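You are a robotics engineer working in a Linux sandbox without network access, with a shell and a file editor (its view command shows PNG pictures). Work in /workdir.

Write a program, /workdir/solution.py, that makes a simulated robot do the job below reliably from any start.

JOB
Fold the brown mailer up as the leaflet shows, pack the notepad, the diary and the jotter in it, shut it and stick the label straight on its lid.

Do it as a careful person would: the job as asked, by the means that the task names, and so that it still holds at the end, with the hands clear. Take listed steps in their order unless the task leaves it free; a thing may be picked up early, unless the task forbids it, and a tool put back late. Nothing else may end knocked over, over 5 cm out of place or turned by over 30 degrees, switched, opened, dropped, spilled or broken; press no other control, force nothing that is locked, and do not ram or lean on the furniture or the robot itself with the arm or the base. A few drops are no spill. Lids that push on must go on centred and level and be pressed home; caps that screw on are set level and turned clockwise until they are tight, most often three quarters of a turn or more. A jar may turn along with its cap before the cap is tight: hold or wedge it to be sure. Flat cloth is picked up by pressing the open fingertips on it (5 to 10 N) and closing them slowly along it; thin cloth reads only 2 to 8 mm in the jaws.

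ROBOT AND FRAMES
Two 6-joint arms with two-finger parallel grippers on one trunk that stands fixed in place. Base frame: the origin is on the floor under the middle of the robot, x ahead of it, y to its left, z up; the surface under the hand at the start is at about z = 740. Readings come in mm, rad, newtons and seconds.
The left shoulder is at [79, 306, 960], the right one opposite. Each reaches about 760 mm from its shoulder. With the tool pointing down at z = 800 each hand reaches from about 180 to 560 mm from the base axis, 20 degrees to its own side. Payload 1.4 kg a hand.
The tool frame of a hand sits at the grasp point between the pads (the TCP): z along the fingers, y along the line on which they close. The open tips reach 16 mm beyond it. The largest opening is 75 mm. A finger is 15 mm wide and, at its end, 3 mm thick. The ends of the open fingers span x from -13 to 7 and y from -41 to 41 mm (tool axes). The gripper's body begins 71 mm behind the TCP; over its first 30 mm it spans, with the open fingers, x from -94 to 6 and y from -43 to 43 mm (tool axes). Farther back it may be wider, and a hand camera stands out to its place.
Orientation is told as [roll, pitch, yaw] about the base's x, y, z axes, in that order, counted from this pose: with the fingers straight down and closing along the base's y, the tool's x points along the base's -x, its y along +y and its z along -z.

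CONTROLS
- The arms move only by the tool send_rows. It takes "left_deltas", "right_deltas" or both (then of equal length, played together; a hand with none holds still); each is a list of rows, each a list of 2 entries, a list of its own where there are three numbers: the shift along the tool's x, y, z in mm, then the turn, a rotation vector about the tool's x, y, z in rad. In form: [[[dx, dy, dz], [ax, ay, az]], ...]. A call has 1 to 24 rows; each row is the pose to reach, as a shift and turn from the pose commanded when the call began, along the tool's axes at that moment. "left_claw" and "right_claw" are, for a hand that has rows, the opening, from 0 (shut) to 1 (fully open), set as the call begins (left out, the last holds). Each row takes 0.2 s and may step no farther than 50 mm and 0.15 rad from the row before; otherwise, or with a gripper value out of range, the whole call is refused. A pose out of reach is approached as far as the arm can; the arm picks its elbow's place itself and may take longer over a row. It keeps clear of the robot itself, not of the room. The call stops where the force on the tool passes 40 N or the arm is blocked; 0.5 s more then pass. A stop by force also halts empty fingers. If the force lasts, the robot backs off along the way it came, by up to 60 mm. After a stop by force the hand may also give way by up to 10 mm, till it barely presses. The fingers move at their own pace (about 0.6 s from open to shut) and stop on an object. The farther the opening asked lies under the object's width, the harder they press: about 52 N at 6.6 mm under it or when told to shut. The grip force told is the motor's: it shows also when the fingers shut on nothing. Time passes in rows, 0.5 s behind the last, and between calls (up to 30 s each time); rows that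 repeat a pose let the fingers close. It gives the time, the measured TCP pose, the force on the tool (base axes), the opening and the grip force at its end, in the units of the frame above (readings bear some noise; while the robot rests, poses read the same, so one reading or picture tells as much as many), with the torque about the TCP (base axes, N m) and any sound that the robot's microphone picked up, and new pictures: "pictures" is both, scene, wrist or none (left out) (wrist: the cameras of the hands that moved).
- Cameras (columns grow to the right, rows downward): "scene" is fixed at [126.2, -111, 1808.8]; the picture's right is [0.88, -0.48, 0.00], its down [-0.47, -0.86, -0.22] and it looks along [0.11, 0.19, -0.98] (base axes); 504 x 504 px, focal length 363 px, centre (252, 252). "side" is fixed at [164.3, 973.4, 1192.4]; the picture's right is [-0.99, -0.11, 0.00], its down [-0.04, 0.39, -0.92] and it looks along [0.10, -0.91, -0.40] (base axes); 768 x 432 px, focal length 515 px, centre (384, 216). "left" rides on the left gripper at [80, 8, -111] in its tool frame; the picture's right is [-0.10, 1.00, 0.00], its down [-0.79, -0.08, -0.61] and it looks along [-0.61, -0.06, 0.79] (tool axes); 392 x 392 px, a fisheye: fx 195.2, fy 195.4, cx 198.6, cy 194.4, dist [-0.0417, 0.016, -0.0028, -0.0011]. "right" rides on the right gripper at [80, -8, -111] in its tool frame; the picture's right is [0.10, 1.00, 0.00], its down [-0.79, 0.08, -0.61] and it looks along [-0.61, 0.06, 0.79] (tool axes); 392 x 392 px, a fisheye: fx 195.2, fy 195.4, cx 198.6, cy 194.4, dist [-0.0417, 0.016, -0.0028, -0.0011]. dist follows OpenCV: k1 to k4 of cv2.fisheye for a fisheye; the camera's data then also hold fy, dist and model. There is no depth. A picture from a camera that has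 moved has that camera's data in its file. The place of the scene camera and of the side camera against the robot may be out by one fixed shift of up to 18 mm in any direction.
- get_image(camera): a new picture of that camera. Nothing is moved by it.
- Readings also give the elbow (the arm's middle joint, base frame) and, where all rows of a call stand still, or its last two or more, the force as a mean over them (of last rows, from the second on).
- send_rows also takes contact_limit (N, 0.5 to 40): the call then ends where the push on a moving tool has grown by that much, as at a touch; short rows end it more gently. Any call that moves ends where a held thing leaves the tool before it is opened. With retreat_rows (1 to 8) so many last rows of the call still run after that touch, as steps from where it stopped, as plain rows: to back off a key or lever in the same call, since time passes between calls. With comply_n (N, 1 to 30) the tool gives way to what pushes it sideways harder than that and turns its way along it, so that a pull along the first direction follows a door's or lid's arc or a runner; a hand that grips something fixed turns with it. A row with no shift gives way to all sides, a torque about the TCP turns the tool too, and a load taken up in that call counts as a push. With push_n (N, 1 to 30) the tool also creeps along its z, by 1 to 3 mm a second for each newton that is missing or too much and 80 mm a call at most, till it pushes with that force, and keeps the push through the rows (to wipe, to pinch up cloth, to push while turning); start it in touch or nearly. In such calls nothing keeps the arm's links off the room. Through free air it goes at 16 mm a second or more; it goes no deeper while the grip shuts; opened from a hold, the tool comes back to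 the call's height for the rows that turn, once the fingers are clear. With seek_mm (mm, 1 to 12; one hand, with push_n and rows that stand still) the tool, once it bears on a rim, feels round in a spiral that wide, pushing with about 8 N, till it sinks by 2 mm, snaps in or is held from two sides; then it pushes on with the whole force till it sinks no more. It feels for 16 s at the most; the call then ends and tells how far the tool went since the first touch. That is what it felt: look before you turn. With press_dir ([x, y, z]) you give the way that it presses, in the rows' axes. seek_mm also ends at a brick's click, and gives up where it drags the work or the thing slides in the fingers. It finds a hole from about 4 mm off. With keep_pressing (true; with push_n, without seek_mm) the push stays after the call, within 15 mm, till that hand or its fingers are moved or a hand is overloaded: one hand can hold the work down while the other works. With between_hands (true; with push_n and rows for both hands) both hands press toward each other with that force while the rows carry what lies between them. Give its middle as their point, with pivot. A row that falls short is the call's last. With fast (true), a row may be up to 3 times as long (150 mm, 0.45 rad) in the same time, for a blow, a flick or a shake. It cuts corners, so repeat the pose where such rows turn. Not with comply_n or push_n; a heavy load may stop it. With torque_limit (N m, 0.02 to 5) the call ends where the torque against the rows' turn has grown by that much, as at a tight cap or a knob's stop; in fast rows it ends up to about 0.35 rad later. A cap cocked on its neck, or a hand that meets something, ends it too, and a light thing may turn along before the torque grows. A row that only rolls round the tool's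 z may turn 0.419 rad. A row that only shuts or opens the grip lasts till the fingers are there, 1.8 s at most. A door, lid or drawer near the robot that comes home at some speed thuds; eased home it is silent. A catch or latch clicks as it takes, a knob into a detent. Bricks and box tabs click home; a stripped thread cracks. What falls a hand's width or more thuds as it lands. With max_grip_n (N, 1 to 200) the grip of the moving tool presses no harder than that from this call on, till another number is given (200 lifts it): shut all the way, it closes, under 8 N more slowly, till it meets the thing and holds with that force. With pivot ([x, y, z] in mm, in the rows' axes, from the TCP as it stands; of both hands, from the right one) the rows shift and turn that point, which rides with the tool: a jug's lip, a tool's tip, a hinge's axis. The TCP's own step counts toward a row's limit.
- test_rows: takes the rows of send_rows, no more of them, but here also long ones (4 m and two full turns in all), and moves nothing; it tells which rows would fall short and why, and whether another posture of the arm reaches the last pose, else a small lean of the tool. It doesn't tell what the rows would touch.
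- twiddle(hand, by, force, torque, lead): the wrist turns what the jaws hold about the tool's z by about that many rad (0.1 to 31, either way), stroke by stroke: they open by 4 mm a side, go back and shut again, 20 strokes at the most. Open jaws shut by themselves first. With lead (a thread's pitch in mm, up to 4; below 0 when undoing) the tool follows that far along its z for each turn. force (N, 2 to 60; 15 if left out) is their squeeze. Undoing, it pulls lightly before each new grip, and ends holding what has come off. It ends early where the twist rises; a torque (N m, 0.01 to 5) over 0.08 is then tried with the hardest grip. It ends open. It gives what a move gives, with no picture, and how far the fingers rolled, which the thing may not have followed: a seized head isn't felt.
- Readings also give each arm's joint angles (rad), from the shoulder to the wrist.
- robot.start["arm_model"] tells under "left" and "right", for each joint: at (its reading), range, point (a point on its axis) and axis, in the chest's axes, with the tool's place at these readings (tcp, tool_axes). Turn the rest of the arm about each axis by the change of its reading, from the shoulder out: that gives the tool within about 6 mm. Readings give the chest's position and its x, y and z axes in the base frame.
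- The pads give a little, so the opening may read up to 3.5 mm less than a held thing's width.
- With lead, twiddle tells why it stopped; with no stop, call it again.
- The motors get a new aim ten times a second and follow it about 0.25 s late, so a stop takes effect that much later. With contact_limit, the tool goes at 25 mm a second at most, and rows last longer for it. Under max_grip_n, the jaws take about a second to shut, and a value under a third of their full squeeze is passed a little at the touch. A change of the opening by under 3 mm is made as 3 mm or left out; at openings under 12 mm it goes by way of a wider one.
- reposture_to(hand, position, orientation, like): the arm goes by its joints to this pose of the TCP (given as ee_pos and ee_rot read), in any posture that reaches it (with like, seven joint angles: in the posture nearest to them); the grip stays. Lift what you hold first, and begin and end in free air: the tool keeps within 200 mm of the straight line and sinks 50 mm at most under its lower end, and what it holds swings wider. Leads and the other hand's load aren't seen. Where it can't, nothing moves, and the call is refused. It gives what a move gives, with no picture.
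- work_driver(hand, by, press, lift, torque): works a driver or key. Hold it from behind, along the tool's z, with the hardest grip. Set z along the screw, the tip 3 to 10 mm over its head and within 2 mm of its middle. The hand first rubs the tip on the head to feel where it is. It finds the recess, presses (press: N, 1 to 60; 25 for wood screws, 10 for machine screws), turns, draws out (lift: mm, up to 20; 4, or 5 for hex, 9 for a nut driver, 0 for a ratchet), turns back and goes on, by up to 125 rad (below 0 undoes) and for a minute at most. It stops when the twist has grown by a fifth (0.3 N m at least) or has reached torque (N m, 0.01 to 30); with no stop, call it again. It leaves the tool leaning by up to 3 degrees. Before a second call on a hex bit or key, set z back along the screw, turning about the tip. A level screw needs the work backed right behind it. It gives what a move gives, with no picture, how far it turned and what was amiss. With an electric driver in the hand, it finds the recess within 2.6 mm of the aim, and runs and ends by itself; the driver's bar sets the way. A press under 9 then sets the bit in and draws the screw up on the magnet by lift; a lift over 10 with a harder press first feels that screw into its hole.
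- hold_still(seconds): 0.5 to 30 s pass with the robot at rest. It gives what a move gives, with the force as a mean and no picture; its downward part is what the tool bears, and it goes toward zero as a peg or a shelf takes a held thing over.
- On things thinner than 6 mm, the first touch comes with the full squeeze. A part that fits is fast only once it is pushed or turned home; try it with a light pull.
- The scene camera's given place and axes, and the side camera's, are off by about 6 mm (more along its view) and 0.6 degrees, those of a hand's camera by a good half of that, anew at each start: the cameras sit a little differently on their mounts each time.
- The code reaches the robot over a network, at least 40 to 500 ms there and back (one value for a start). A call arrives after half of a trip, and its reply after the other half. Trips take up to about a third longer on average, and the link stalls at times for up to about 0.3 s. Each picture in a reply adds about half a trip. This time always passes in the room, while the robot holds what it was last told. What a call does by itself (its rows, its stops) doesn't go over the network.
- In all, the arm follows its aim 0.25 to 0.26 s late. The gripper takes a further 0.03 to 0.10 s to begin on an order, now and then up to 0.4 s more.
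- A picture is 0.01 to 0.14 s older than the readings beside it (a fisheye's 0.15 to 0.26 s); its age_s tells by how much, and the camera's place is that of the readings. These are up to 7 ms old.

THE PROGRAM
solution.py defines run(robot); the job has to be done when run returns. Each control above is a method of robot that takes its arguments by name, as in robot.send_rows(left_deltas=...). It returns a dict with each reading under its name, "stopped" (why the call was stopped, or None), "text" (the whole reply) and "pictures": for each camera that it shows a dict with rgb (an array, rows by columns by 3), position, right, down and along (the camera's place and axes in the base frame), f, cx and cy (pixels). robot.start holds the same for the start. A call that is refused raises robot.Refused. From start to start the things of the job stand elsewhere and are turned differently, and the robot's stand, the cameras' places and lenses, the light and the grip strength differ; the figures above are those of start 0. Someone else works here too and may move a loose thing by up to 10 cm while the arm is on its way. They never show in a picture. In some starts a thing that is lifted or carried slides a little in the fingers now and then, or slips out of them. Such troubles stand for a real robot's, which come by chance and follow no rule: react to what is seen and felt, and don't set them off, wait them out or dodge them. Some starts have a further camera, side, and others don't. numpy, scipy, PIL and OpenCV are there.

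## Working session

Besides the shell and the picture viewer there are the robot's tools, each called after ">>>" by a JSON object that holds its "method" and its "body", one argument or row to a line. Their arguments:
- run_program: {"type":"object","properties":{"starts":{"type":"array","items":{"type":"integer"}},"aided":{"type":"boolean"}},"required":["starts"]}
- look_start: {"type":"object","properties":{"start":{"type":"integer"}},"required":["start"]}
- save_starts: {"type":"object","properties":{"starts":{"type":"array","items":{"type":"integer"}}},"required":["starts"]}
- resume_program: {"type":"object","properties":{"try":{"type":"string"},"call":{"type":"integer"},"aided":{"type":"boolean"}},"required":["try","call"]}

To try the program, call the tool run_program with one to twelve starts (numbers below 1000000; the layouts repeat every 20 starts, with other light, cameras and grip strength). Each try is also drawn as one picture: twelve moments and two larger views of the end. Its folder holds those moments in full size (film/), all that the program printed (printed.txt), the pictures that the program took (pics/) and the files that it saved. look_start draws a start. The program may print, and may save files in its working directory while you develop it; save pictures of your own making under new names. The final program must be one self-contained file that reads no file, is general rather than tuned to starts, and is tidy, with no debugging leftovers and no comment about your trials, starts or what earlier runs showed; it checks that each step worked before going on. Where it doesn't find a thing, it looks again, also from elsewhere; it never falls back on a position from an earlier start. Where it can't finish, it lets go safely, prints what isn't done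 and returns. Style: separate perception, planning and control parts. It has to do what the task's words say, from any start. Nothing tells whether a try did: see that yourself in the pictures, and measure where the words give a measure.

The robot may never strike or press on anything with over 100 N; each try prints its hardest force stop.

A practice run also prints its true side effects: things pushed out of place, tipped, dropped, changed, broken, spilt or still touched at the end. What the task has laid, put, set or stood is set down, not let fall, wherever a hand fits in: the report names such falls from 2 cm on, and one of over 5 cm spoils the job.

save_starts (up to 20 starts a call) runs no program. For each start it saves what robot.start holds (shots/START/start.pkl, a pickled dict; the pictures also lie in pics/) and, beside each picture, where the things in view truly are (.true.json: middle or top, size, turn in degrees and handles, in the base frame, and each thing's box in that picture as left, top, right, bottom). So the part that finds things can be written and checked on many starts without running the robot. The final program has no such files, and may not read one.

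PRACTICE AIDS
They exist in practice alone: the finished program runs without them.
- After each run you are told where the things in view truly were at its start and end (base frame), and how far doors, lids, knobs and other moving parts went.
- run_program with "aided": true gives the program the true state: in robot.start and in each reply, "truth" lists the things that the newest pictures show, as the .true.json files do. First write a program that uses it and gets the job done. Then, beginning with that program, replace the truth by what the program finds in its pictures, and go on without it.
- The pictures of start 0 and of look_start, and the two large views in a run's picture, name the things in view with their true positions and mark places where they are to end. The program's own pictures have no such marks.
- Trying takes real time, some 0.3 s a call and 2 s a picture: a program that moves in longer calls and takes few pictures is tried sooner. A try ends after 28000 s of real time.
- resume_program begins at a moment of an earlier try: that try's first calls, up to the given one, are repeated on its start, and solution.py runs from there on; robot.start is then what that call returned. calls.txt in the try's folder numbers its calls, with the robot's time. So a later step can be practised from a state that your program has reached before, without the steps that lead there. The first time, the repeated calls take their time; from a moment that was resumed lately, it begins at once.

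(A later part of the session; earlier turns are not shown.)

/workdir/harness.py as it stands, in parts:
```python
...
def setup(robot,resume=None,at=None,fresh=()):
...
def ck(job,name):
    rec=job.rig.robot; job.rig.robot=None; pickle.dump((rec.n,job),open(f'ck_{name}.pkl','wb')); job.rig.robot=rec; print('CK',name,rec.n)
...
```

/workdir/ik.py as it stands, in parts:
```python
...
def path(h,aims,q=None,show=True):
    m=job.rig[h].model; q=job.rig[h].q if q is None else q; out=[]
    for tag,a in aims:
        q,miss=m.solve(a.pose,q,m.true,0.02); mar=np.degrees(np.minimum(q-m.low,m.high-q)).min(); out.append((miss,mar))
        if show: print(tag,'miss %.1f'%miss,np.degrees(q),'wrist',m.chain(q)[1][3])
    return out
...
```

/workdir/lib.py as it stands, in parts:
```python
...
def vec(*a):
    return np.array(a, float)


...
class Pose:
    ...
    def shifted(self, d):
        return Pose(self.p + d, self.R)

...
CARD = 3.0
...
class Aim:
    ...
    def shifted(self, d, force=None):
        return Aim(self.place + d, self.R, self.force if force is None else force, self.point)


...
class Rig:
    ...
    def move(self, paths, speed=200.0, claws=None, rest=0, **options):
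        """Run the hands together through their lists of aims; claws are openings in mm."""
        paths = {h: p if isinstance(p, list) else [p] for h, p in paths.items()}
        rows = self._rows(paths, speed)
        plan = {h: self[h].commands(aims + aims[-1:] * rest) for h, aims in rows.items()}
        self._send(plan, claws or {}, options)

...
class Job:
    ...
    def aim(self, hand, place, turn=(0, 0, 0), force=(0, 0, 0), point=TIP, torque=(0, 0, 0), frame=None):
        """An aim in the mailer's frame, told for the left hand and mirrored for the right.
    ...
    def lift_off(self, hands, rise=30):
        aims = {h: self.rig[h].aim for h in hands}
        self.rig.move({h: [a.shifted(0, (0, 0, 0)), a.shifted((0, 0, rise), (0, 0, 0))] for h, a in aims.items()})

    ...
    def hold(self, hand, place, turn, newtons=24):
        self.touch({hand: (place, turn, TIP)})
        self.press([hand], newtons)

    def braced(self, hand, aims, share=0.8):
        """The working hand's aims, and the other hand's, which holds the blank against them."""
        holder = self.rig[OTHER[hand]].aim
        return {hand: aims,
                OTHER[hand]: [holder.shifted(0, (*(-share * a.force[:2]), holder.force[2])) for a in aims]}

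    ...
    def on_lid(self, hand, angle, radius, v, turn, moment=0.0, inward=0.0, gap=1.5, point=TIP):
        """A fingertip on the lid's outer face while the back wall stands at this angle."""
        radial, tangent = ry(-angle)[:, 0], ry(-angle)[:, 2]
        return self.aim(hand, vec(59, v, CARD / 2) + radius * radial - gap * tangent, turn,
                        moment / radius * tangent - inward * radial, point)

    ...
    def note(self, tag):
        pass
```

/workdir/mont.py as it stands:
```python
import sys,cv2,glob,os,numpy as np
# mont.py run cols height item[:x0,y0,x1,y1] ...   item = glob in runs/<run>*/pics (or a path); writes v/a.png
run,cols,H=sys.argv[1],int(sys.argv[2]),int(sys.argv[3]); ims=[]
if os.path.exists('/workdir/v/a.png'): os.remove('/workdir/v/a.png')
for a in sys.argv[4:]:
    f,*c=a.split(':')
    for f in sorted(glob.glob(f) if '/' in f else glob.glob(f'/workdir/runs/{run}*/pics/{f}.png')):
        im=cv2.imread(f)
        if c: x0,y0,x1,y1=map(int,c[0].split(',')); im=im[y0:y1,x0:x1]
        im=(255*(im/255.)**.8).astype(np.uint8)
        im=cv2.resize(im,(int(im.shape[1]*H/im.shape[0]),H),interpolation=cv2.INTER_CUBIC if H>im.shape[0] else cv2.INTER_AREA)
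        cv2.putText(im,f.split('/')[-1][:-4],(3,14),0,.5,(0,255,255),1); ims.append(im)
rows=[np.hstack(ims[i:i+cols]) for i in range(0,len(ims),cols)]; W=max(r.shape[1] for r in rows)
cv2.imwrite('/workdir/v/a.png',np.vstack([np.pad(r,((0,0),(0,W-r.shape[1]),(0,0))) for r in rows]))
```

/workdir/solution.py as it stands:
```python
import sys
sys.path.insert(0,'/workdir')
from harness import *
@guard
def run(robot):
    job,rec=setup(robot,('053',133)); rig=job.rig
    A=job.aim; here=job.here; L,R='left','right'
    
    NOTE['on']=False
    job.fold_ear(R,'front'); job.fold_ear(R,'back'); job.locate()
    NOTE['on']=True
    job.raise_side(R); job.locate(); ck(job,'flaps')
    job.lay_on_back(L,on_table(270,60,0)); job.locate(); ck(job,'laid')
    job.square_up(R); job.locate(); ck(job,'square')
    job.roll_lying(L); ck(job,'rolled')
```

View /workdir/v/a.png

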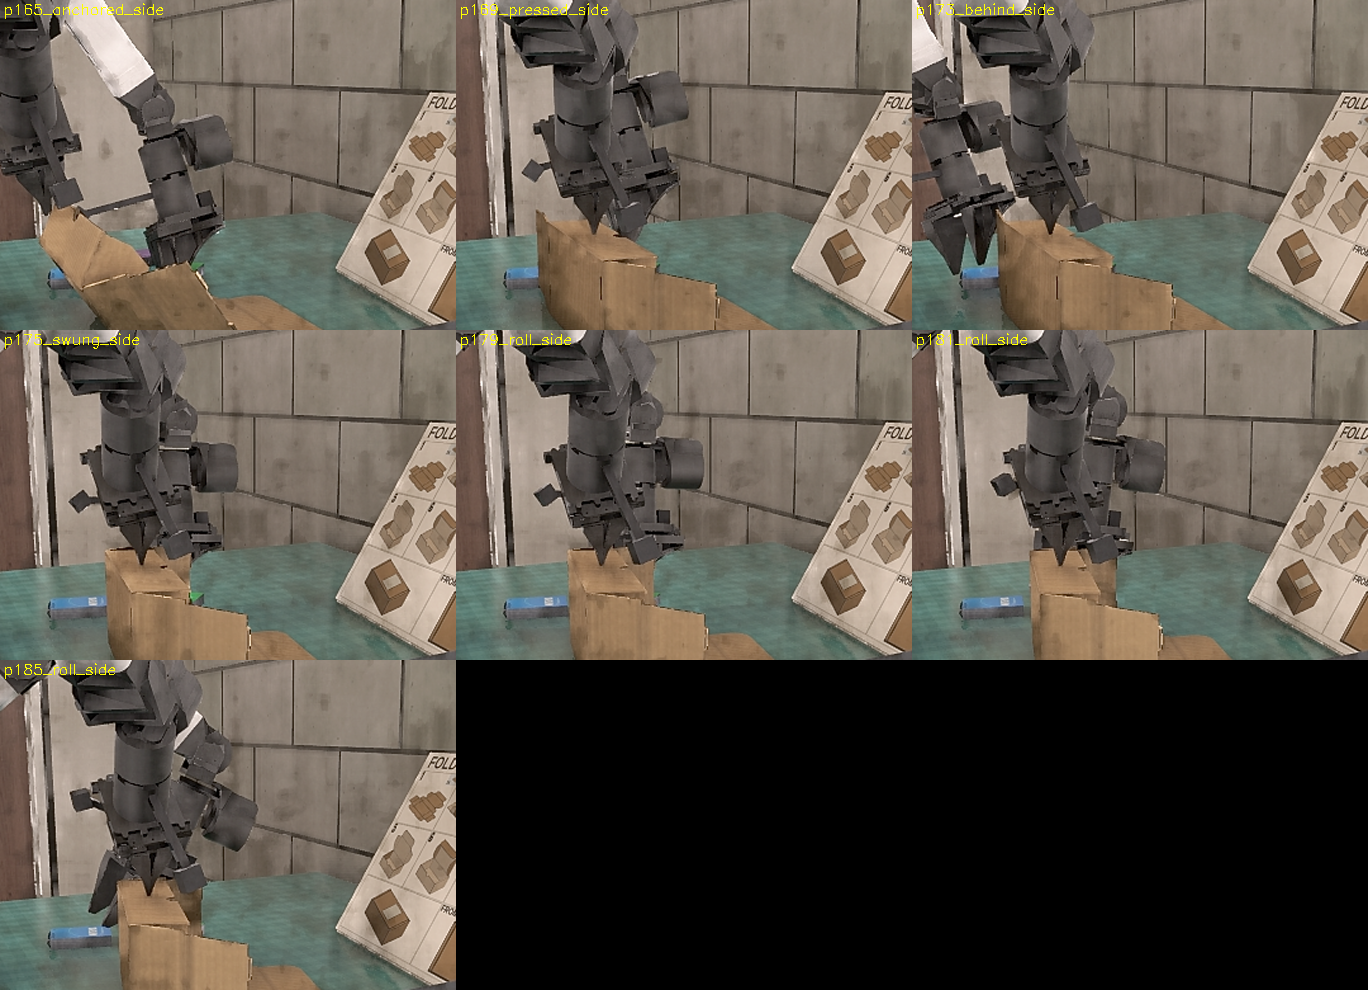

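```bash
cd /workdir && for r in 036 037 038; do echo == $r; cut -c1-230 runs/$r*/log.txt | head -24; done; sed -n 5,40p runs/036*/solution.py | cut -c1-260
```

```text
== 036
resumed at 52 off 0.2
 [60] raised l [155.5 176.2  85.2] e[ 0.4  1.2 -0.8] r0 F[-6.  -1.6  0.4] w75 | r [-44.   -5.2   0.2] e[-2.5 -5.7 -3.2] r1 F[-0.3 -0.7 18. ] w0
  TRUE[61] raised [346.   -2.    0.4] ypr [ 3.7 -0.1  0. ] back=44 front=1 Lo=1 Lw=16 Ro=1 | ~lid=1
CK raised 61
 [68] over l [-13.5  55.   34. ] e[ 30.5 -17.   17.6] r8 F[ 2.3 -0.2 10.4] w0 | r [ -10.9 -203.7    1.8] e[ 0.6 -0.7 -0.3] r1 F[ 0.7  1.5 19.6] w44
  TRUE[69] over [346.   -1.9   0.4] ypr [ 3.7 -0.   0. ] back=143 Lbe=-14 Lw=15 lid=49 Rbe=-14 | ~
 [70] back l [104.9 172.7 129.3] e[-1.7  0.7 -1.1] r1 F[-7.  -2.6  0.6] w0 | r [ -11.2 -203.4    1.8] e[ 0.3 -0.4 -0.3] r1 F[-1.5  0.1 19.2] w44
  TRUE[71] back [346.   -1.8   0.4] ypr [ 3.7 -0.  -0. ] Lbe=-3 Lw=15 Rbe=-3 Rfe=1 | ~back=79 front=1 lid=24
CK over 71
 [75] tipped l [214.4  61.2  77.7] e[-1.5  1.2 -1.4] r0 F[-5.7  0.8  1.1] w0 | r [ -49.7 -259.4  170. ] e[0.3 0.6 0. ] r0 F[1.6 1.3 1. ] w45
  TRUE[78] t [380.5   0.4  55. ] ypr [ 3.8 64.7  0.2] back=64 Lw=15 lid=20 Rfe=1 | ~front=1
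CK tipped 78
== 037
resumed at 61 off 0.1
 [67] over l [-4.2 76.2 53.2] e[ 4.6  4.2 -4.5] r1 F[5.6 0.6 2.2] w0 | r [ -11.3 -204.5    1.5] e[ 0.3 -1.9 -0.6] r1 F[-0.7 -0.1 19.9] w45
  TRUE[68] over [335.5  -3.9   0.6] ypr [ 6.3 -0.   0.1] back=136 Lbe=-2 Lw=12 lid=4 Rbe=-2 | ~
 [69] back l [ 91.9 172.5  91.4] e[-1.   0.5 -1.4] r1 F[-5.  -3.5  1.4] w0 | r [ -11.8 -204.5    1.6] e[-0.2 -1.9 -0.5] r1 F[ 1.1 -0.8 21.3] w45
  TRUE[70] back [335.6  -3.8   0.7] ypr [6.4 0.1 0.1] Lbe=-1 Lw=13 Rbe=-1 Rfe=1 | ~back=68 front=1 lid=1
CK over 70
CK tipped 74
  TRUE[76] loc [367.6  -0.3  53.6] ypr [ 6.3 61.2 -0.1] back=61 Lw=13 Rfe=1 | ~front=1
 [79] pinched l [236.1  51.3  69.9] e[-1.3  0.5 -0.9] r0 F[-3.4  1.9 -0.3] w0 | r [-12.3 -60.7 129.3] e[-0.1 -0.7 -3.2] r0 F[-0.7 -0.3  1.7] w3
  TRUE[80] pinched [364.7  -0.1  51.5] ypr [ 6.3 57.9 -0. ] back=58 front=3 Lw=13 Rfe=1 | ~
 [82] folded l [ 58.3 251.  149.9] e[-1.7  1.  -0.1] r0 F[ 2.7 -0.3 -0.6] w0 | r [-48.1 -60.7  33.9] e[ 5.3 -0.7  0.4] r2 F[-4.2 -3.3  8.3] w3
  TRUE[83] folded [336.   -3.4   0.4] ypr [ 6.5 -0.  -0.1] back=58 front=98 Lw=13 Rfe=1 | ~
  TRUE[85] loc [336.   -3.4   0.4] ypr [ 6.5 -0.  -0.1] back=58 front=98 Lw=13 Rfe=1 | ~
  TRUE[88] loc [388.5   8.7   0.3] ypr [ 0.1  0.1 -0.1] back=58 front=89 Rfe=1 | ~Lo=1 Lw=13
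CK carried 88
   [95] right hand out of reach, approached as far as the arm can: row 6 (row 6: the arm would meet the robot's body; short by 15.0 mm and 0.017 rad)
EXC Blocked right hand out of reach, approached as far as the arm can: row 6 (row 6: the arm would meet the robot's body; short by 15.0 mm and 0.017 rad) [('run', 11), ('overfold_front_wall', 940), ('move', 648), ('_send', 717)]
 [95] at exc l [ 7.2 78.5  2. ] e[-5.3  4.5 -4.6] r1 F[ 1.6  1.3 19. ] w0 | r [-130.2  -44.1   61.6] e[0. 0. 0.] r0 F[2.  1.  0.5] w7
  TRUE[98] exc ([389.0, 8.0, 741.0], 0.0, 0) back=58 front=51 Lw=13 Rfe=1
== 038
resumed at 88 off 0.2
   [94] stopped in row 9 (left hand): the arm was blocked (hand on something outside); the commanded pose is now the measured one
EXC Blocked stopped in row 9 (left hand): the arm was blocked (hand on something outside); the commanded pose is now the measured one [('run', 8), ('overfold_front_wall', 938), ('move', 648), ('_send', 717)]
 [94] at exc l [14.3 73.8  6.9] e[0. 0. 0.] r0 F[1.1 1.  5.1] w0 | r [ -6.7 -67.6  36.3] e[0. 0. 0.] r0 F[-0.5 -0.5  1.8] w44
  TRUE[97] exc ([407.0, 9.0, 741.0], 8.0, 0) back=58 front=86
def run(robot):
    job,rec=setup(robot,('021','wing')); rig=job.rig
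    A=job.aim; here=job.here; L,R='left','right'
    job.raise_back_wall(L); job.note('raised'); ck(job,'raised')
    job.overfold_back_wall(L); ck(job,'over')
    job.tip_back(L)
    show(job,'tipped'); see(job,'t',('side','scene',R),False); ck(job,'tipped')
```

```bash
cd /workdir
cat > solution.py <<'E'
import sys
sys.path.insert(0,'/workdir')
from harness import *
@guard
def run(robot):
    job,rec=setup(robot,('036','raised')); rig=job.rig
    A=job.aim; here=job.here; L,R='left','right'
    hand,holder=L,R
    job.lift_off([holder], 30)
    rig.move({hand: job.on_lid(hand, 33, 95, 180, (0, 0, 65)),
              holder: [job.aim(holder, (-45, 150, 50), (-45, 15, 15)), job.aim(holder, (-10, 202, 40))]},
             claws={hand: 0, holder: 45})
    job.hold(holder, (-10, 202, CARD), (0, 0, 0), 22)
    sweep = [job.on_lid(hand, angle, 88, 72, (np.interp(angle, (70, 170), (0, -60)), 0,
                                               np.interp(angle, (70, 170), (65, 35))), moment, inward, gap=4)
             for angle, moment, inward in ((33, 0, 0), (50, 50, 0), (70, 150, 1), (85, 250, 1.5), (100, 330, 2),
                                           (115, 380, 2), (130, 420, 2), (143, 480, 1.5))]
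    rig.move(job.braced(hand, sweep), speed=100, rest=1)
    rig.move({L:sweep[-1].shifted(0,(0,0,-7))},rest=1)
    job.locate()
    job.lift_off([R],80); job.locate()
    def on(h,ang,F=0,gap=2,r=49,turn=(-90,-10,15)):
        a=job.on_lid(h,ang,r,55,turn,gap=gap); return a.shifted(0,(0,0,-F))
    ang=job.tf['back']
    rig.move({R:[on(R,ang).shifted((15,-60,90)),on(R,ang).shifted((10,0,20))]},claws={R:0})
    rig.move({R:on(R,ang,gap=0)},speed=20,rest=1); job.note('touch')
    for F in (12,22,31):
        rig.move({R:on(R,job.tf['back'],F,gap=0)},rest=2); job.note(f'R{F}')
    ck(job,'one')
    a=rig[L].aim
    rig.move({L:[a.shifted(0,(0,0,0)),a.shifted((25,20,25),(0,0,0)),on(L,job.tf['back']).shifted((10,0,20))]})
    job.note('left')
    rig.move({L:on(L,job.tf['back'],gap=0)},speed=20,rest=1)
    for F in (12,22,31):
        rig.move({L:on(L,job.tf['back'],F,gap=0),R:on(R,job.tf['back'],31,gap=0)},rest=2); job.note(f'L{F}')
    ck(job,'two')
E
```

```text
(no output)
```

>>> {"method": "resume_program", "body": {
  "try": "runs/036_start15",
  "call": 61,
  "aided": true
}}

```text
start 15: the program ran to its end; ended at 131 s after 25 calls; force stops 1, the hardest at 40 N; side effects: order box left inner is still touched; order box lid is still touched; order box flap is still touched; picture: runs/056_start15/film.png
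truly, at the start (base frame, mm): brown mailer middle [322.0, -11.0, 741.0], turned -82.0 degrees; notepad middle [342.0, 322.0, 748.0], turned -13.0 degrees; brown mailer inside top [326.0, -10.0, 743.0], turned -82.0 degrees; diary middle [472.0, 390.0, 748.0], turned 6.0 degrees; jotter middle [472.0, 270.0, 748.0], turned -127.0 degrees; label middle [506.0, -268.0, 815.0], turned -88.0 degrees; brown mailer front wall middle [235.0, -23.0, 741.0], turned to 0.0 degrees (shut 90.0, open 0.0); brown mailer left inner wall middle [295.0, 189.0, 741.0], turned to 0.0 degrees (shut 90.0, open 0.0); brown mailer right front ear middle [254.0, -153.0, 741.0], turned to -0.0 degrees (shut 90.0, open 0.0); brown mailer right outer wall middle [341.0, -147.0, 741.0], turned to 0.0 degrees (shut 90.0, open 0.0); brown mailer left wall top middle [299.0, 157.0, 741.0], turned to 0.0 degrees (shut 90.0, open 0.0); brown mailer left back ear middle [390.0, 131.0, 741.0], turned to 0.0 degrees (shut 90.0, open 0.0); brown mailer left front ear middle [219.0, 107.0, 741.0], turned to -0.0 degrees (shut 90.0, open 0.0); brown mailer back wall middle [410.0, 1.0, 741.0], turned to -0.0 degrees (shut 90.0, open 0.0); brown mailer left outer wall middle [304.0, 125.0, 741.0], turned to 0.0 degrees (shut 90.0, open 0.0); brown mailer right wall top middle [345.0, -179.0, 741.0], turned to 0.0 degrees (shut 90.0, open 0.0)
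truly, at the end (base frame, mm): brown mailer middle [311.0, -51.0, 742.0], turned -28.0 degrees; notepad middle [342.0, 322.0, 748.0], turned -13.0 degrees; brown mailer inside top [313.0, -48.0, 744.0], turned -28.0 degrees; diary middle [472.0, 390.0, 748.0], turned 6.0 degrees; jotter middle [472.0, 270.0, 748.0], turned -127.0 degrees; label middle [506.0, -268.0, 815.0], turned -88.0 degrees; brown mailer back wall middle [348.0, 17.0, 764.0], turned to 51.2 degrees (shut 90.0, open 0.0); brown mailer lid middle [370.0, 57.0, 837.0], turned to 10.5 degrees (shut 90.0, open 0.0); brown mailer right back ear middle [463.0, -46.0, 763.0], turned to -0.9 degrees (shut 90.0, open 0.0); brown mailer right outer wall middle [432.0, -117.0, 742.0], turned to 0.3 degrees (shut 90.0, open 0.0); brown mailer left lid wing middle [264.0, 110.0, 840.0], turned to 13.6 degrees (shut 90.0, open 0.0); brown mailer tuck flap middle [388.0, 91.0, 910.0], turned to 3.5 degrees (shut 90.0, open 0.0); brown mailer right wall top middle [460.0, -132.0, 742.0], turned to -0.1 degrees (shut 90.0, open 0.0); brown mailer right lid wing middle [474.0, 1.0, 838.0], turned to 0.2 degrees (shut 90.0, open 0.0); brown mailer left back ear middle [232.0, 79.0, 763.0], turned to -1.1 degrees (shut 90.0, open 0.0); brown mailer front wall middle [269.0, -129.0, 743.0], turned to -0.1 degrees (shut 90.0, open 0.0)
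truly, parts that move: brown mailer front wall turns from 90 (shut) to 0 (open) degrees: 0 at the start, -0.1 to 1.4 on the way, -0.1 at the end; brown mailer left inner wall turns from 90 (shut) to 0 (open) degrees: 0 at the start, 0 to 0 on the way, -0 at the end; brown mailer right front ear turns from 90 (shut) to 0 (open) degrees: -0 at the start, -0 to 0.1 on the way, 0 at the end; brown mailer right outer wall turns from 90 (shut) to 0 (open) degrees: 0 at the start, 0 to 0.8 on the way, 0.3 at the end; brown mailer left wall top turns from 90 (shut) to 0 (open) degrees: 0 at the start, -0.1 to 0 on the way, -0.1 at the end; brown mailer left back ear turns from 90 (shut) to 0 (open) degrees: 0 at the start, -2.2 to 0 on the way, -1.1 at the end; brown mailer left front ear turns from 90 (shut) to 0 (open) degrees: -0 at the start, -0 to -0 on the way, 0 at the end; brown mailer back wall turns from 90 (shut) to 0 (open) degrees: -0 at the start, -0 to 136 on the way, 51.2 at the end
```

```bash
cd /workdir && cat runs/056*/log.txt; python3 mont.py 056 3 330 'p*_[tRL]*_side:200,100,600,400'
```

```text
resumed at 61 off 0.1
  TRUE[70] loc [333.3  -3.8   0.7] ypr [ 7.  -0.   0.1] back=136 Lbe=-2 Lw=12 lid=3 Rbe=-2 | ~
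  TRUE[73] loc [286.5 -18.5   0.5] ypr [22.9 -0.1  0. ] back=86 Lbe=-1 Lw=14 Rbe=-1 | ~
 [75] touch l [88.2 74.2 44.6] e[  6.3  14.8 -13. ] r5 F[1.7 0.6 1.3] w0 | r [ 64.4 -53.7  58.6] e[2.1 1.3 8.2] r1 F[ 2.7 -0.8  1.4] w0
  TRUE[76] touch [261.8 -28.3   0.6] ypr [41.7  0.1  0. ] back=64 Lbe=-1 Lw=14 lid=-1 Rbe=-1 tuck=2 | ~
 [77] R12 l [99.6 82.  39.1] e[ 17.7  22.6 -18.5] r8 F[ 6.5  2.  -2.1] w0 | r [ 73.1 -50.   43. ] e[-7.   5.  -2.7] r4 F[-10.1  -2.7  10.6] w0
  TRUE[78] R12 [261.9 -28.2   0.6] ypr [42.  0.  0.] back=57 Lbe=-1 Lw=14 lid=3 Rbe=-1 tuck=8 | ~
 [79] R22 l [109.6  86.7  34. ] e[ 27.8  27.3 -23.7] r10 F[10.7  3.1 -3.4] w0 | r [ 77.6 -46.9  32.1] e[ -8.    8.1 -10.5] r5 F[-9.7 -3.7 16.6] w0
  TRUE[80] R22 [261.8 -27.9   0.8] ypr [42.   0.2  0. ] back=51 Lbe=-1 Lw=14 lid=8 Rbe=-1 tuck=8 | ~
   [81] the right forearm leant on something, up to 9 N
 [81] R31 l [116.9  90.9  28.1] e[ 35.   31.5 -29.6] r13 F[12.5  3.1 -7.8] w0 | r [ 83.2 -43.2  22.9] e[ -6.6  11.8 -16.7] r6 F[-12.7  -2.3  19.5] w0
  TRUE[82] R31 [261.9 -28.1   1.3] ypr [42.1  0.7 -0. ] back=40 Lbe=-1 Lw=14 lid=21 Rbe=-1 tuck=6 | ~
CK one 82
   [83] the right forearm leant on something, up to 10 N | stopped in row 7 (right hand): the force on the tool passed its limit at 40 N (the readings are from after the stop); the commanded pose is now the measured one
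EXC Blocked stopped in row 7 (right hand): the force on the tool passed its limit at 40 N (the readings are from after the stop); the commanded pose is now the measured one [('run', 31), ('move', 648), ('_send', 717)]
 [83] at exc l [119.6  91.   53.9] e[0. 0. 0.] r0 F[ 3.8 -0.1  0.4] w0 | r [ 81.6 -53.2   5.2] e[ -8.2   1.8 -34.4] r5 F[ 2.2 -0.9  1.8] w0
  TRUE[86] exc ([311.0, -51.0, 742.0], 62.0, 1) back=51 Lbe=-1 Lw=14 lid=10 Rbe=-1 tuck=4
```

```bash
cd /workdir && cat > solution.py <<'E'
import sys
sys.path.insert(0,'/workdir')
from harness import *
@guard
def run(robot):
    job,rec=setup(robot,('056',67)); rig=job.rig
    A=job.aim; here=job.here; L,R='left','right'
    job.locate()
    turn=(-44,0,43)
    def on(ang,r,M,inw,gap=3): return job.on_lid(L,ang,r,72,turn,M,inw,gap)
    rig.move(job.braced(L,[on(136,r,450,5) for r in (80,70,60,50)]),speed=30,rest=1); job.note('slid')
    for F in (12,18,24,30,34):
        ang=job.tf['back']; a=on(ang+2,50,0,0,1); a=a.shifted(0,job.box.R@(-0.15*F,0,-F))
        rig.move(job.braced(L,[a]),rest=2); job.note(f'L{F}')
    ck(job,'one')
E
ls runs/056*/ck | sort -n | tr '\n' ' '
```

```text
61.pkl 62.pkl 63.pkl 64.pkl 65.pkl 66.pkl 67.pkl 70.pkl 73.pkl 74.pkl 76.pkl 78.pkl 80.pkl 82.pkl 
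```

>>> {"method": "resume_program", "body": {
  "try": "runs/056_start15",
  "call": 67,
  "aided": true
}}

```text
start 15: the program ran to its end; ended at 123 s after 14 calls; force stops 0; side effects: order box right inner is still touched; order box left dust is still touched; picture: runs/057_start15/film.png
truly, at the start (base frame, mm): brown mailer middle [322.0, -11.0, 741.0], turned -82.0 degrees; notepad middle [342.0, 322.0, 748.0], turned -13.0 degrees; brown mailer inside top [326.0, -10.0, 743.0], turned -82.0 degrees; diary middle [472.0, 390.0, 748.0], turned 6.0 degrees; jotter middle [472.0, 270.0, 748.0], turned -127.0 degrees; label middle [506.0, -268.0, 815.0], turned -88.0 degrees; brown mailer front wall middle [235.0, -23.0, 741.0], turned to 0.0 degrees (shut 90.0, open 0.0); brown mailer left inner wall middle [295.0, 189.0, 741.0], turned to 0.0 degrees (shut 90.0, open 0.0); brown mailer right front ear middle [254.0, -153.0, 741.0], turned to -0.0 degrees (shut 90.0, open 0.0); brown mailer right outer wall middle [341.0, -147.0, 741.0], turned to 0.0 degrees (shut 90.0, open 0.0); brown mailer left wall top middle [299.0, 157.0, 741.0], turned to 0.0 degrees (shut 90.0, open 0.0); brown mailer left back ear middle [390.0, 131.0, 741.0], turned to 0.0 degrees (shut 90.0, open 0.0); brown mailer left front ear middle [219.0, 107.0, 741.0], turned to -0.0 degrees (shut 90.0, open 0.0); brown mailer back wall middle [410.0, 1.0, 741.0], turned to -0.0 degrees (shut 90.0, open 0.0); brown mailer left outer wall middle [304.0, 125.0, 741.0], turned to 0.0 degrees (shut 90.0, open 0.0); brown mailer right wall top middle [345.0, -179.0, 741.0], turned to 0.0 degrees (shut 90.0, open 0.0)
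truly, at the end (base frame, mm): brown mailer middle [292.0, -10.0, 742.0], turned -72.0 degrees; notepad middle [342.0, 322.0, 748.0], turned -13.0 degrees; brown mailer inside top [296.0, -9.0, 743.0], turned -72.0 degrees; diary middle [472.0, 390.0, 748.0], turned 6.0 degrees; jotter middle [472.0, 270.0, 748.0], turned -127.0 degrees; label middle [506.0, -268.0, 815.0], turned -88.0 degrees; brown mailer right inner wall middle [354.0, -202.0, 741.0], turned to 0.3 degrees (shut 90.0, open 0.0); brown mailer left back ear middle [309.0, 133.0, 769.0], turned to 1.4 degrees (shut 90.0, open 0.0); brown mailer right wall top middle [344.0, -172.0, 741.0], turned to -0.3 degrees (shut 90.0, open 0.0); brown mailer right outer wall middle [334.0, -141.0, 742.0], turned to -0.0 degrees (shut 90.0, open 0.0); brown mailer left outer wall middle [250.0, 120.0, 742.0], turned to 0.2 degrees (shut 90.0, open 0.0); brown mailer left wall top middle [240.0, 151.0, 742.0], turned to -0.1 degrees (shut 90.0, open 0.0); brown mailer right back ear middle [390.0, -116.0, 769.0], turned to -0.8 degrees (shut 90.0, open 0.0); brown mailer left lid wing middle [311.0, 119.0, 858.0], turned to 15.5 degrees (shut 90.0, open 0.0); brown mailer back wall middle [350.0, 8.0, 771.0], turned to 87.5 degrees (shut 90.0, open 0.0); brown mailer right front ear middle [250.0, -162.0, 743.0], turned to 1.2 degrees (shut 90.0, open 0.0)
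truly, parts that move: brown mailer front wall turns from 90 (shut) to 0 (open) degrees: 0 at the start, 0 to 1.4 on the way, 1.4 at the end; brown mailer left inner wall turns from 90 (shut) to 0 (open) degrees: 0 at the start, 0 to 0 on the way, -0 at the end; brown mailer right front ear turns from 90 (shut) to 0 (open) degrees: -0 at the start, -0 to 1.2 on the way, 1.2 at the end; brown mailer right outer wall turns from 90 (shut) to 0 (open) degrees: 0 at the start, 0 to 0.8 on the way, -0 at the end; brown mailer left wall top turns from 90 (shut) to 0 (open) degrees: 0 at the start, -0.1 to 0 on the way, -0.1 at the end; brown mailer left back ear turns from 90 (shut) to 0 (open) degrees: 0 at the start, -5.4 to 1.4 on the way, 1.4 at the end; brown mailer left front ear turns from 90 (shut) to 0 (open) degrees: -0 at the start, -0 to -0 on the way, 0 at the end; brown mailer back wall turns from 90 (shut) to 0 (open) degrees: -0 at the start, -0 to 138.2 on the way, 87.5 at the end
```

```bash
cd /workdir && cat runs/057*/log.txt; python3 mont.py 057 3 330 'p*_[sL]*_side:200,100,600,400'
```

```text
resumed at 67 off 0.2
  TRUE[69] loc [333.1  -3.8   0.6] ypr [ 7.  -0.1  0.1] back=136 Lbe=-2 Lw=12 lid=3 Rbe=-2 | ~
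 [70] slid l [39.8 79.5 27.9] e[ 14.7   7.5 -10.5] r4 F[2.6 1.4 5.2] w0 | r [  -1.5 -204.8    1.6] e[ 0.6 -1.5 -0.4] r1 F[-2.3 -0.6 19.3] w44
  TRUE[71] slid [333.1  -3.8   0.4] ypr [ 7.  -0.1  0.1] back=138 Lbe=-5 Lw=12 Rbe=-5 | ~lid=2
 [72] L12 l [16.1 93.8  8.2] e[ -5.1  21.8 -26.1] r6 F[3.5 1.  2.4] w0 | r [  -1.3 -204.6    1.7] e[ 0.7 -1.3 -0.3] r1 F[-1.2  0.4 20. ] w44
  TRUE[73] L12 [295.3  -9.5   0.6] ypr [17.1  0.1  0.1] back=98 Lbe=-1 Lw=15 Rbe=-1 Rfe=1 | ~front=1 lid=1
 [74] L18 l [ 11.2 108.3   2.9] e[-40.2  36.3 -48. ] r13 F[-0.6 -1.9  1.2] w0 | r [  -1.  -204.5    1.6] e[ 1.  -1.3 -0.4] r1 F[-2.4 -0.4 18.9] w44
  TRUE[75] L18 [292.  -10.4   0.6] ypr [17.9  0.   0.1] back=90 Lbe=1 Lw=16 Rbe=-1 Rfe=1 | ~front=1
 [76] L24 l [ 10.8 109.8   1.7] e[-47.7  37.8 -49.8] r14 F[-1.6 -2.1  8.5] w0 | r [  -0.9 -204.5    1.4] e[ 1.1 -1.3 -0.6] r1 F[-3.1 -1.1 19.7] w44
  TRUE[77] L24 [292.  -10.5   0.6] ypr [17.9  0.1  0. ] back=88 Lbe=1 Lw=16 Rbe=-1 Rfe=1 | ~front=1 lid=1
 [78] L30 l [  9.7 110.8   1.1] e[-50.   38.8 -50.4] r15 F[ 0.1 -1.8 14.3] w0 | r [  -0.6 -204.6    1.4] e[ 1.4 -1.3 -0.6] r1 F[-3.   0.2 19.7] w44
  TRUE[79] L30 [292.  -10.3   0.6] ypr [17.9  0.1  0. ] back=88 Lbe=1 Lw=16 Rbe=-1 Rfe=1 | ~front=1 lid=1
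 [80] L34 l [  7.4 112.2  -0. ] e[-52.7  40.2 -51.5] r15 F[ 1.9 -3.4 17.8] w0 | r [  -0.4 -204.5    1.3] e[ 1.7 -1.2 -0.7] r1 F[-2.5  1.4 19.4] w44
  TRUE[81] L34 [292.1 -10.4   0.7] ypr [17.9  0.1  0.1] back=88 Lbe=1 Lw=16 Rbe=-1 Rfe=1 | ~front=1 lid=1
CK one 81
```

```bash
cd /workdir && cat > solution.py <<'E'
import sys
sys.path.insert(0,'/workdir')
from harness import *
@guard
def run(robot):
    job,rec=setup(robot,('037','carried')); rig=job.rig
    A=job.aim; here=job.here; L,R='left','right'
    job.locate()
    ht=(-90,0,42)
    rig.move({L:[A(L,(20,120,110),ht),A(L,(25,55,50),ht)]},claws={L:0}); job.hold(L,(25,55,CARD),ht,22)
    rig.move({R:rig[R].aim.shifted(0,(0,0,0))},claws={R:40},rest=3)
    def on(ang,M=0,inw=0,gap=8,r=47,turn=(0,0,25)):
        radial,tangent=vec(-np.cos(np.radians(ang)),0,np.sin(np.radians(ang))),vec(np.sin(np.radians(ang)),0,np.cos(np.radians(ang)))
        return A(R,vec(-59,20,1.5)+r*radial-gap*tangent,turn,M/r*tangent-inw*radial)
    rig.move({R:[rig[R].aim.shifted((0,0,60)),A(R,(-125,40,90),(0,0,25)),A(R,(-120,20,42),(0,0,25))]},claws={R:0})
    job.note('ready')
    rig.move(job.braced(R,[on(60,0,0,20),on(75,200,1,14),on(90,400,3,12),on(110,450,3,9),on(130,500,3,5)]),speed=80,rest=1); job.note('130')
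    for M in (700,1000,1300,1550):
        ang=job.tf['front']+4; 
        rig.move(job.braced(R,[on(ang,M,M/47*0.3,2)]),rest=2); job.note(f'M{M}')
    ck(job,'one')
    rig.move(job.braced(R,[on(ang,500,3,2),on(125,300,2,5),on(100,100,0,10),on(70,0,0,25)]),speed=80,rest=1); job.note('rest')
E

```

```text
(no output)
```

>>> {"method": "resume_program", "body": {
  "try": "runs/037_start15",
  "call": 88,
  "aided": true
}}

```text
start 15: the program ran to its end; ended at 173 s after 21 calls; force stops 0; side effects: order box is still touched; picture: runs/058_start15/film.png
truly, at the start (base frame, mm): brown mailer middle [322.0, -11.0, 741.0], turned -82.0 degrees; notepad middle [342.0, 322.0, 748.0], turned -13.0 degrees; brown mailer inside top [326.0, -10.0, 743.0], turned -82.0 degrees; diary middle [472.0, 390.0, 748.0], turned 6.0 degrees; jotter middle [472.0, 270.0, 748.0], turned -127.0 degrees; label middle [506.0, -268.0, 815.0], turned -88.0 degrees; brown mailer front wall middle [235.0, -23.0, 741.0], turned to 0.0 degrees (shut 90.0, open 0.0); brown mailer left inner wall middle [295.0, 189.0, 741.0], turned to 0.0 degrees (shut 90.0, open 0.0); brown mailer right front ear middle [254.0, -153.0, 741.0], turned to -0.0 degrees (shut 90.0, open 0.0); brown mailer right outer wall middle [341.0, -147.0, 741.0], turned to 0.0 degrees (shut 90.0, open 0.0); brown mailer left wall top middle [299.0, 157.0, 741.0], turned to 0.0 degrees (shut 90.0, open 0.0); brown mailer left back ear middle [390.0, 131.0, 741.0], turned to 0.0 degrees (shut 90.0, open 0.0); brown mailer left front ear middle [219.0, 107.0, 741.0], turned to -0.0 degrees (shut 90.0, open 0.0); brown mailer back wall middle [410.0, 1.0, 741.0], turned to -0.0 degrees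 (shut 90.0, open 0.0); brown mailer left outer wall middle [304.0, 125.0, 741.0], turned to 0.0 degrees (shut 90.0, open 0.0); brown mailer right wall top middle [345.0, -179.0, 741.0], turned to 0.0 degrees (shut 90.0, open 0.0)
truly, at the end (base frame, mm): brown mailer middle [389.0, 8.0, 741.0], turned -90.0 degrees; notepad middle [342.0, 322.0, 748.0], turned -13.0 degrees; brown mailer inside top [393.0, 8.0, 743.0], turned -90.0 degrees; diary middle [472.0, 390.0, 748.0], turned 6.0 degrees; jotter middle [473.0, 270.0, 748.0], turned -127.0 degrees; label middle [506.0, -268.0, 815.0], turned -88.0 degrees; brown mailer front wall middle [333.0, 8.0, 770.0], turned to 94.8 degrees (shut 90.0, open 0.0); brown mailer left outer wall middle [388.0, 146.0, 742.0], turned to 0.1 degrees (shut 90.0, open 0.0); brown mailer back wall middle [463.0, 9.0, 766.0], turned to 58.5 degrees (shut 90.0, open 0.0); brown mailer left back ear middle [462.0, 140.0, 765.0], turned to 0.2 degrees (shut 90.0, open 0.0); brown mailer right front ear middle [315.0, -116.0, 771.0], turned to -43.4 degrees (shut 90.0, open 0.0); brown mailer left wall top middle [388.0, 178.0, 742.0], turned to -0.0 degrees (shut 90.0, open 0.0); brown mailer left front ear middle [314.0, 132.0, 771.0], turned to -43.4 degrees (shut 90.0, open 0.0); brown mailer left inner wall middle [388.0, 210.0, 742.0], turned to -0.1 degrees (shut 90.0, open 0.0); brown mailer left lid wing middle [504.0, 127.0, 843.0], turned to 12.6 degrees (shut 90.0, open 0.0); brown mailer lid middle [508.0, 9.0, 840.0], turned to 0.1 degrees (shut 90.0, open 0.0)
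truly, parts that move: brown mailer front wall turns from 90 (shut) to 0 (open) degrees: 0 at the start, 0 to 162 on the way, 94.8 at the end; brown mailer left inner wall turns from 90 (shut) to 0 (open) degrees: 0 at the start, -0.1 to 0 on the way, -0.1 at the end; brown mailer right front ear turns from 90 (shut) to 0 (open) degrees: -0 at the start, -78.9 to 1 on the way, -43.4 at the end; brown mailer right outer wall turns from 90 (shut) to 0 (open) degrees: 0 at the start, 0 to 0.8 on the way, 0.1 at the end; brown mailer left wall top turns from 90 (shut) to 0 (open) degrees: 0 at the start, -0.1 to 0 on the way, -0 at the end; brown mailer left back ear turns from 90 (shut) to 0 (open) degrees: 0 at the start, -2.2 to 0.2 on the way, 0.2 at the end; brown mailer left front ear turns from 90 (shut) to 0 (open) degrees: -0 at the start, -78.9 to -0 on the way, -43.4 at the end; brown mailer back wall turns from 90 (shut) to 0 (open) degrees: -0 at the start, -0 to 136.4 on the way, 58.5 at the end
```

```bash
cd /workdir && cat runs/058*/log.txt; python3 mont.py 058 3 330 'p*_[r1M]*_side:200,130,600,430'
```

```text
resumed at 88 off 0.2
  TRUE[90] loc [388.5   8.7   0.3] ypr [ 0.1  0.1 -0.1] back=58 front=89 Rfe=1 | ~Lo=1 Lw=13
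 [96] ready l [19.2 59.   2.9] e[-3.3  3.9 -3.8] r1 F[ 0.6  0.3 19.5] w0 | r [-121.9  -21.3   40.9] e[-1.9 -1.3 -1.1] r0 F[-2.2 -2.8  1.9] w0
  TRUE[97] ready [389.1   8.4   0.4] ypr [0.4 0.  0.1] back=58 front=51 Lw=13 Rfe=1 | ~
 [98] 130 l [16.5 59.6  1.8] e[-6.   4.4 -4.9] r1 F[ 3.   1.6 19.7] w0 | r [-24.1 -24.2  33. ] e[ 8.5 -4.2 -7.7] r2 F[-8.9 -0.9  6.8] w0
  TRUE[99] 130 [389.1   8.4   0.5] ypr [0.4 0.1 0. ] back=58 front=137 Lfe=-4 Lw=13 Rfe=-4 | ~
 [100] M700 l [16.6 59.5  1.8] e[-5.9  4.4 -4.9] r1 F[ 3.6  2.4 21.5] w0 | r [-20.3 -25.   27.9] e[ 3.6 -5.  -5. ] r2 F[-9.8 -2.  13.2] w0
  TRUE[101] M700 [389.    8.4   0.5] ypr [0.4 0.1 0. ] back=58 front=144 Lfe=-20 Lw=13 Rfe=-20 | ~
 [102] M1000 l [16.8 59.5  1.8] e[-5.8  4.4 -4.9] r1 F[ 2.5  2.3 19.7] w0 | r [-15.8 -20.   19.7] e[ 4.4  0.  -8.4] r1 F[-5.8  0.4 16.3] w0
  TRUE[103] M1000 [389.    8.4   0.5] ypr [0.4 0.1 0. ] back=58 front=156 Lfe=-60 Lw=13 Rfe=-60 | ~
 [104] M1300 l [18.2 59.3  2. ] e[-4.3  4.2 -4.7] r1 F[ 1.3  1.5 19.9] w0 | r [-14.8 -19.3  13.4] e[ 0.6  0.7 -5.7] r1 F[-4.  -2.1 28.3] w0
  TRUE[105] M1300 [389.    8.3   0.7] ypr [0.4 0.2 0. ] back=58 front=162 Lfe=-79 Lw=13 Rfe=-79 | ~
 [106] M1550 l [21.7 58.9  3.6] e[-0.8  3.8 -3.1] r1 F[-1.1  0.1 19.9] w0 | r [-20.  -21.1   7.7] e[-6.1 -1.1 -7.4] r1 F[-3.2 -1.  31.1] w0
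  TRUE[107] M1550 [389.    8.4   0.4] ypr [0.4 0.  0.1] back=58 front=162 Lfe=-79 Lw=13 Rfe=-79 | ~
CK one 107
 [108] rest l [20.3 58.6  3.7] e[-2.2  3.4 -3. ] r1 F[-0.2  0.4 19.5] w0 | r [-99.1 -19.9  36.7] e[-0.6  0.1 -0.4] r0 F[ 3.9  2.3 -2.1] w0
  TRUE[109] rest [389.    8.4   0.5] ypr [0.3 0.1 0.1] back=58 front=95 Lfe=-43 Lw=13 Rfe=-43 | ~
```

```bash
cd /workdir; cat > solution.py <<'E'
import sys
sys.path.insert(0,'/workdir')
from harness import *
@guard
def run(robot):
    job,rec=setup(robot,('058',99)); rig=job.rig
    A=job.aim; here=job.here; L,R='left','right'
    def on(ang,M=0,inw=0,gap=8,r=47,turn=(0,0,25)):
        radial,tangent=vec(-np.cos(np.radians(ang)),0,np.sin(np.radians(ang))),vec(np.sin(np.radians(ang)),0,np.cos(np.radians(ang)))
        return A(R,vec(-59,20,1.5)+r*radial-gap*tangent,turn,M/r*tangent-inw*radial)
    def release(): rig.move(job.braced(R,[on(125,300,2,5),on(100,100,0,10),on(70,0,0,25),on(55,0,0,25)]),speed=80,rest=1); job.note('rest')
    def fold(M=500): rig.move(job.braced(R,[on(75,100,1,14),on(90,300,3,12),on(110,400,3,9),on(130,M,3,5)]),speed=80,rest=1); job.note('130')
    release(); fold(); rec.hold_still(seconds=25); job.note('held'); release()
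    rec.hold_still(seconds=20); job.note('later')
    fold(); rig.move(job.braced(R,[on(142,700,4,2),on(148,850,5,2)]),rest=2); job.note('850'); release()
E

```

```text
(no output)
```

>>> {"method": "resume_program", "body": {
  "try": "runs/058_start15",
  "call": 99,
  "aided": true
}}

```text
start 15: the program ran to its end; ended at 225 s after 16 calls; force stops 0; side effects: order box is still touched; picture: runs/059_start15/film.png
truly, at the start (base frame, mm): brown mailer middle [322.0, -11.0, 741.0], turned -82.0 degrees; notepad middle [342.0, 322.0, 748.0], turned -13.0 degrees; brown mailer inside top [326.0, -10.0, 743.0], turned -82.0 degrees; diary middle [472.0, 390.0, 748.0], turned 6.0 degrees; jotter middle [472.0, 270.0, 748.0], turned -127.0 degrees; label middle [506.0, -268.0, 815.0], turned -88.0 degrees; brown mailer front wall middle [235.0, -23.0, 741.0], turned to 0.0 degrees (shut 90.0, open 0.0); brown mailer left inner wall middle [295.0, 189.0, 741.0], turned to 0.0 degrees (shut 90.0, open 0.0); brown mailer right front ear middle [254.0, -153.0, 741.0], turned to -0.0 degrees (shut 90.0, open 0.0); brown mailer right outer wall middle [341.0, -147.0, 741.0], turned to 0.0 degrees (shut 90.0, open 0.0); brown mailer left wall top middle [299.0, 157.0, 741.0], turned to 0.0 degrees (shut 90.0, open 0.0); brown mailer left back ear middle [390.0, 131.0, 741.0], turned to 0.0 degrees (shut 90.0, open 0.0); brown mailer left front ear middle [219.0, 107.0, 741.0], turned to -0.0 degrees (shut 90.0, open 0.0); brown mailer back wall middle [410.0, 1.0, 741.0], turned to -0.0 degrees (shut 90.0, open 0.0); brown mailer left outer wall middle [304.0, 125.0, 741.0], turned to 0.0 degrees (shut 90.0, open 0.0); brown mailer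 right wall top middle [345.0, -179.0, 741.0], turned to 0.0 degrees (shut 90.0, open 0.0)
truly, at the end (base frame, mm): brown mailer middle [389.0, 8.0, 741.0], turned -89.0 degrees; notepad middle [342.0, 322.0, 748.0], turned -13.0 degrees; brown mailer inside top [393.0, 8.0, 743.0], turned -89.0 degrees; diary middle [472.0, 390.0, 748.0], turned 6.0 degrees; jotter middle [473.0, 270.0, 748.0], turned -127.0 degrees; label middle [506.0, -268.0, 815.0], turned -88.0 degrees; brown mailer front wall middle [330.0, 8.0, 770.0], turned to 88.7 degrees (shut 90.0, open 0.0); brown mailer left outer wall middle [388.0, 146.0, 742.0], turned to 0.1 degrees (shut 90.0, open 0.0); brown mailer back wall middle [463.0, 9.0, 766.0], turned to 58.5 degrees (shut 90.0, open 0.0); brown mailer left back ear middle [461.0, 140.0, 765.0], turned to 0.2 degrees (shut 90.0, open 0.0); brown mailer right front ear middle [316.0, -119.0, 769.0], turned to -34.2 degrees (shut 90.0, open 0.0); brown mailer left wall top middle [388.0, 178.0, 742.0], turned to -0.0 degrees (shut 90.0, open 0.0); brown mailer left front ear middle [314.0, 134.0, 769.0], turned to -34.2 degrees (shut 90.0, open 0.0); brown mailer left inner wall middle [387.0, 210.0, 742.0], turned to -0.1 degrees (shut 90.0, open 0.0); brown mailer left lid wing middle [504.0, 127.0, 843.0], turned to 12.6 degrees (shut 90.0, open 0.0); brown mailer lid middle [509.0, 9.0, 840.0], turned to 0.1 degrees (shut 90.0, open 0.0)
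truly, parts that move: brown mailer front wall turns from 90 (shut) to 0 (open) degrees: 0 at the start, 0 to 154.5 on the way, 88.7 at the end; brown mailer left inner wall turns from 90 (shut) to 0 (open) degrees: 0 at the start, -0.1 to 0 on the way, -0.1 at the end; brown mailer right front ear turns from 90 (shut) to 0 (open) degrees: -0 at the start, -53.2 to 1 on the way, -34.2 at the end; brown mailer right outer wall turns from 90 (shut) to 0 (open) degrees: 0 at the start, 0 to 0.2 on the way, 0 at the end; brown mailer left wall top turns from 90 (shut) to 0 (open) degrees: 0 at the start, -0.1 to 0 on the way, -0 at the end; brown mailer left back ear turns from 90 (shut) to 0 (open) degrees: 0 at the start, 0 to 0.2 on the way, 0.2 at the end; brown mailer left front ear turns from 90 (shut) to 0 (open) degrees: -0 at the start, -53.2 to -0 on the way, -34.2 at the end; brown mailer back wall turns from 90 (shut) to 0 (open) degrees: -0 at the start, -0 to 58.5 on the way, 58.5 at the end
```

```bash
cd /workdir && cat runs/059*/log.txt
```

```text
resumed at 99 off 0.1
 [100] rest l [19.7 59.   3.2] e[-2.8  3.8 -3.4] r1 F[ 0.7  1.5 18.6] w0 | r [-113.9  -22.2   27.9] e[-7.4 -2.2  2.2] r1 F[-0.4 -1.1  5.3] w0
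  TRUE[101] rest [389.    8.4   0.5] ypr [0.3 0.  0.1] back=58 front=40 Lfe=-1 Lw=13 Rfe=-1 | ~
 [102] 130 l [16.4 59.4  1.8] e[-6.1  4.3 -4.8] r1 F[ 3.8  1.  20. ] w0 | r [-22.9 -24.3  32.9] e[ 9.8 -4.3 -7.8] r3 F[-10.4  -2.    7.7] w0
  TRUE[103] 130 [389.1   8.3   0.6] ypr [0.4 0.1 0. ] back=58 front=138 Lfe=-6 Lw=13 Rfe=-6 | ~
 [104] held l [16.4 59.4  1.8] e[-6.1  4.3 -4.8] r1 F[ 3.8  1.  20. ] w0 | r [-22.9 -24.3  32.9] e[ 9.8 -4.3 -7.8] r3 F[-10.4  -2.    7.7] w0
  TRUE[105] held [389.    8.3   0.7] ypr [0.5 0.2 0. ] back=58 front=139 Lfe=-8 Lw=13 Rfe=-8 | ~
 [106] rest l [20.4 58.1  3.4] e[-2.1  3.  -3.3] r1 F[-2.1  1.4 20.1] w0 | r [-107.4  -20.3   25. ] e[-0.9 -0.3 -0.7] r0 F[ 0.9 -0.1  1.9] w0
  TRUE[107] rest [388.9   8.4   0.5] ypr [0.4 0.1 0.1] back=58 front=82 Lfe=-1 Lw=13 Rfe=-1 | ~
 [108] later l [20.4 58.1  3.4] e[-2.1  3.  -3.3] r1 F[-2.1  1.4 20.1] w0 | r [-107.4  -20.3   25. ] e[-0.9 -0.3 -0.7] r0 F[ 0.9 -0.1  1.9] w0
  TRUE[109] later [389.    8.4   0.5] ypr [0.5 0.1 0.1] back=58 front=82 Lfe=-1 Lw=13 Rfe=-1 | ~
 [110] 130 l [16.8 59.   1.7] e[-5.7  3.9 -5. ] r1 F[ 4.   0.6 20.9] w0 | r [-17.3 -23.3  37.2] e[15.3 -3.3 -3.5] r4 F[-7.9 -1.   7. ] w0
  TRUE[111] 130 [389.2   8.3   0.5] ypr [0.6 0.1 0.1] back=58 front=138 Lfe=-8 Lw=13 Rfe=-8 | ~
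 [112] 850 l [17.1 59.   1.6] e[-5.4  3.9 -5.1] r1 F[ 1.9  2.3 20.2] w0 | r [ -9.4 -23.9  25. ] e[10.8 -3.9 -3.1] r2 F[-6.6 -1.6 15.7] w0
  TRUE[113] 850 [389.2   8.3   0.5] ypr [ 0.6 -0.   0.1] back=58 front=154 Lfe=-53 Rfe=-53 | ~Lw=13
 [114] rest l [20.3 58.6  3.5] e[-2.2  3.5 -3.1] r1 F[-0.3 -0.2 19.7] w0 | r [-107.3  -21.7   25.3] e[-0.8 -1.7 -0.3] r0 F[ 0.7 -0.8  2.5] w0
  TRUE[115] rest [389.2   8.3   0.4] ypr [0.5 0.1 0.1] back=58 front=89 Lfe=-34 Lw=13 Rfe=-34 | ~
```

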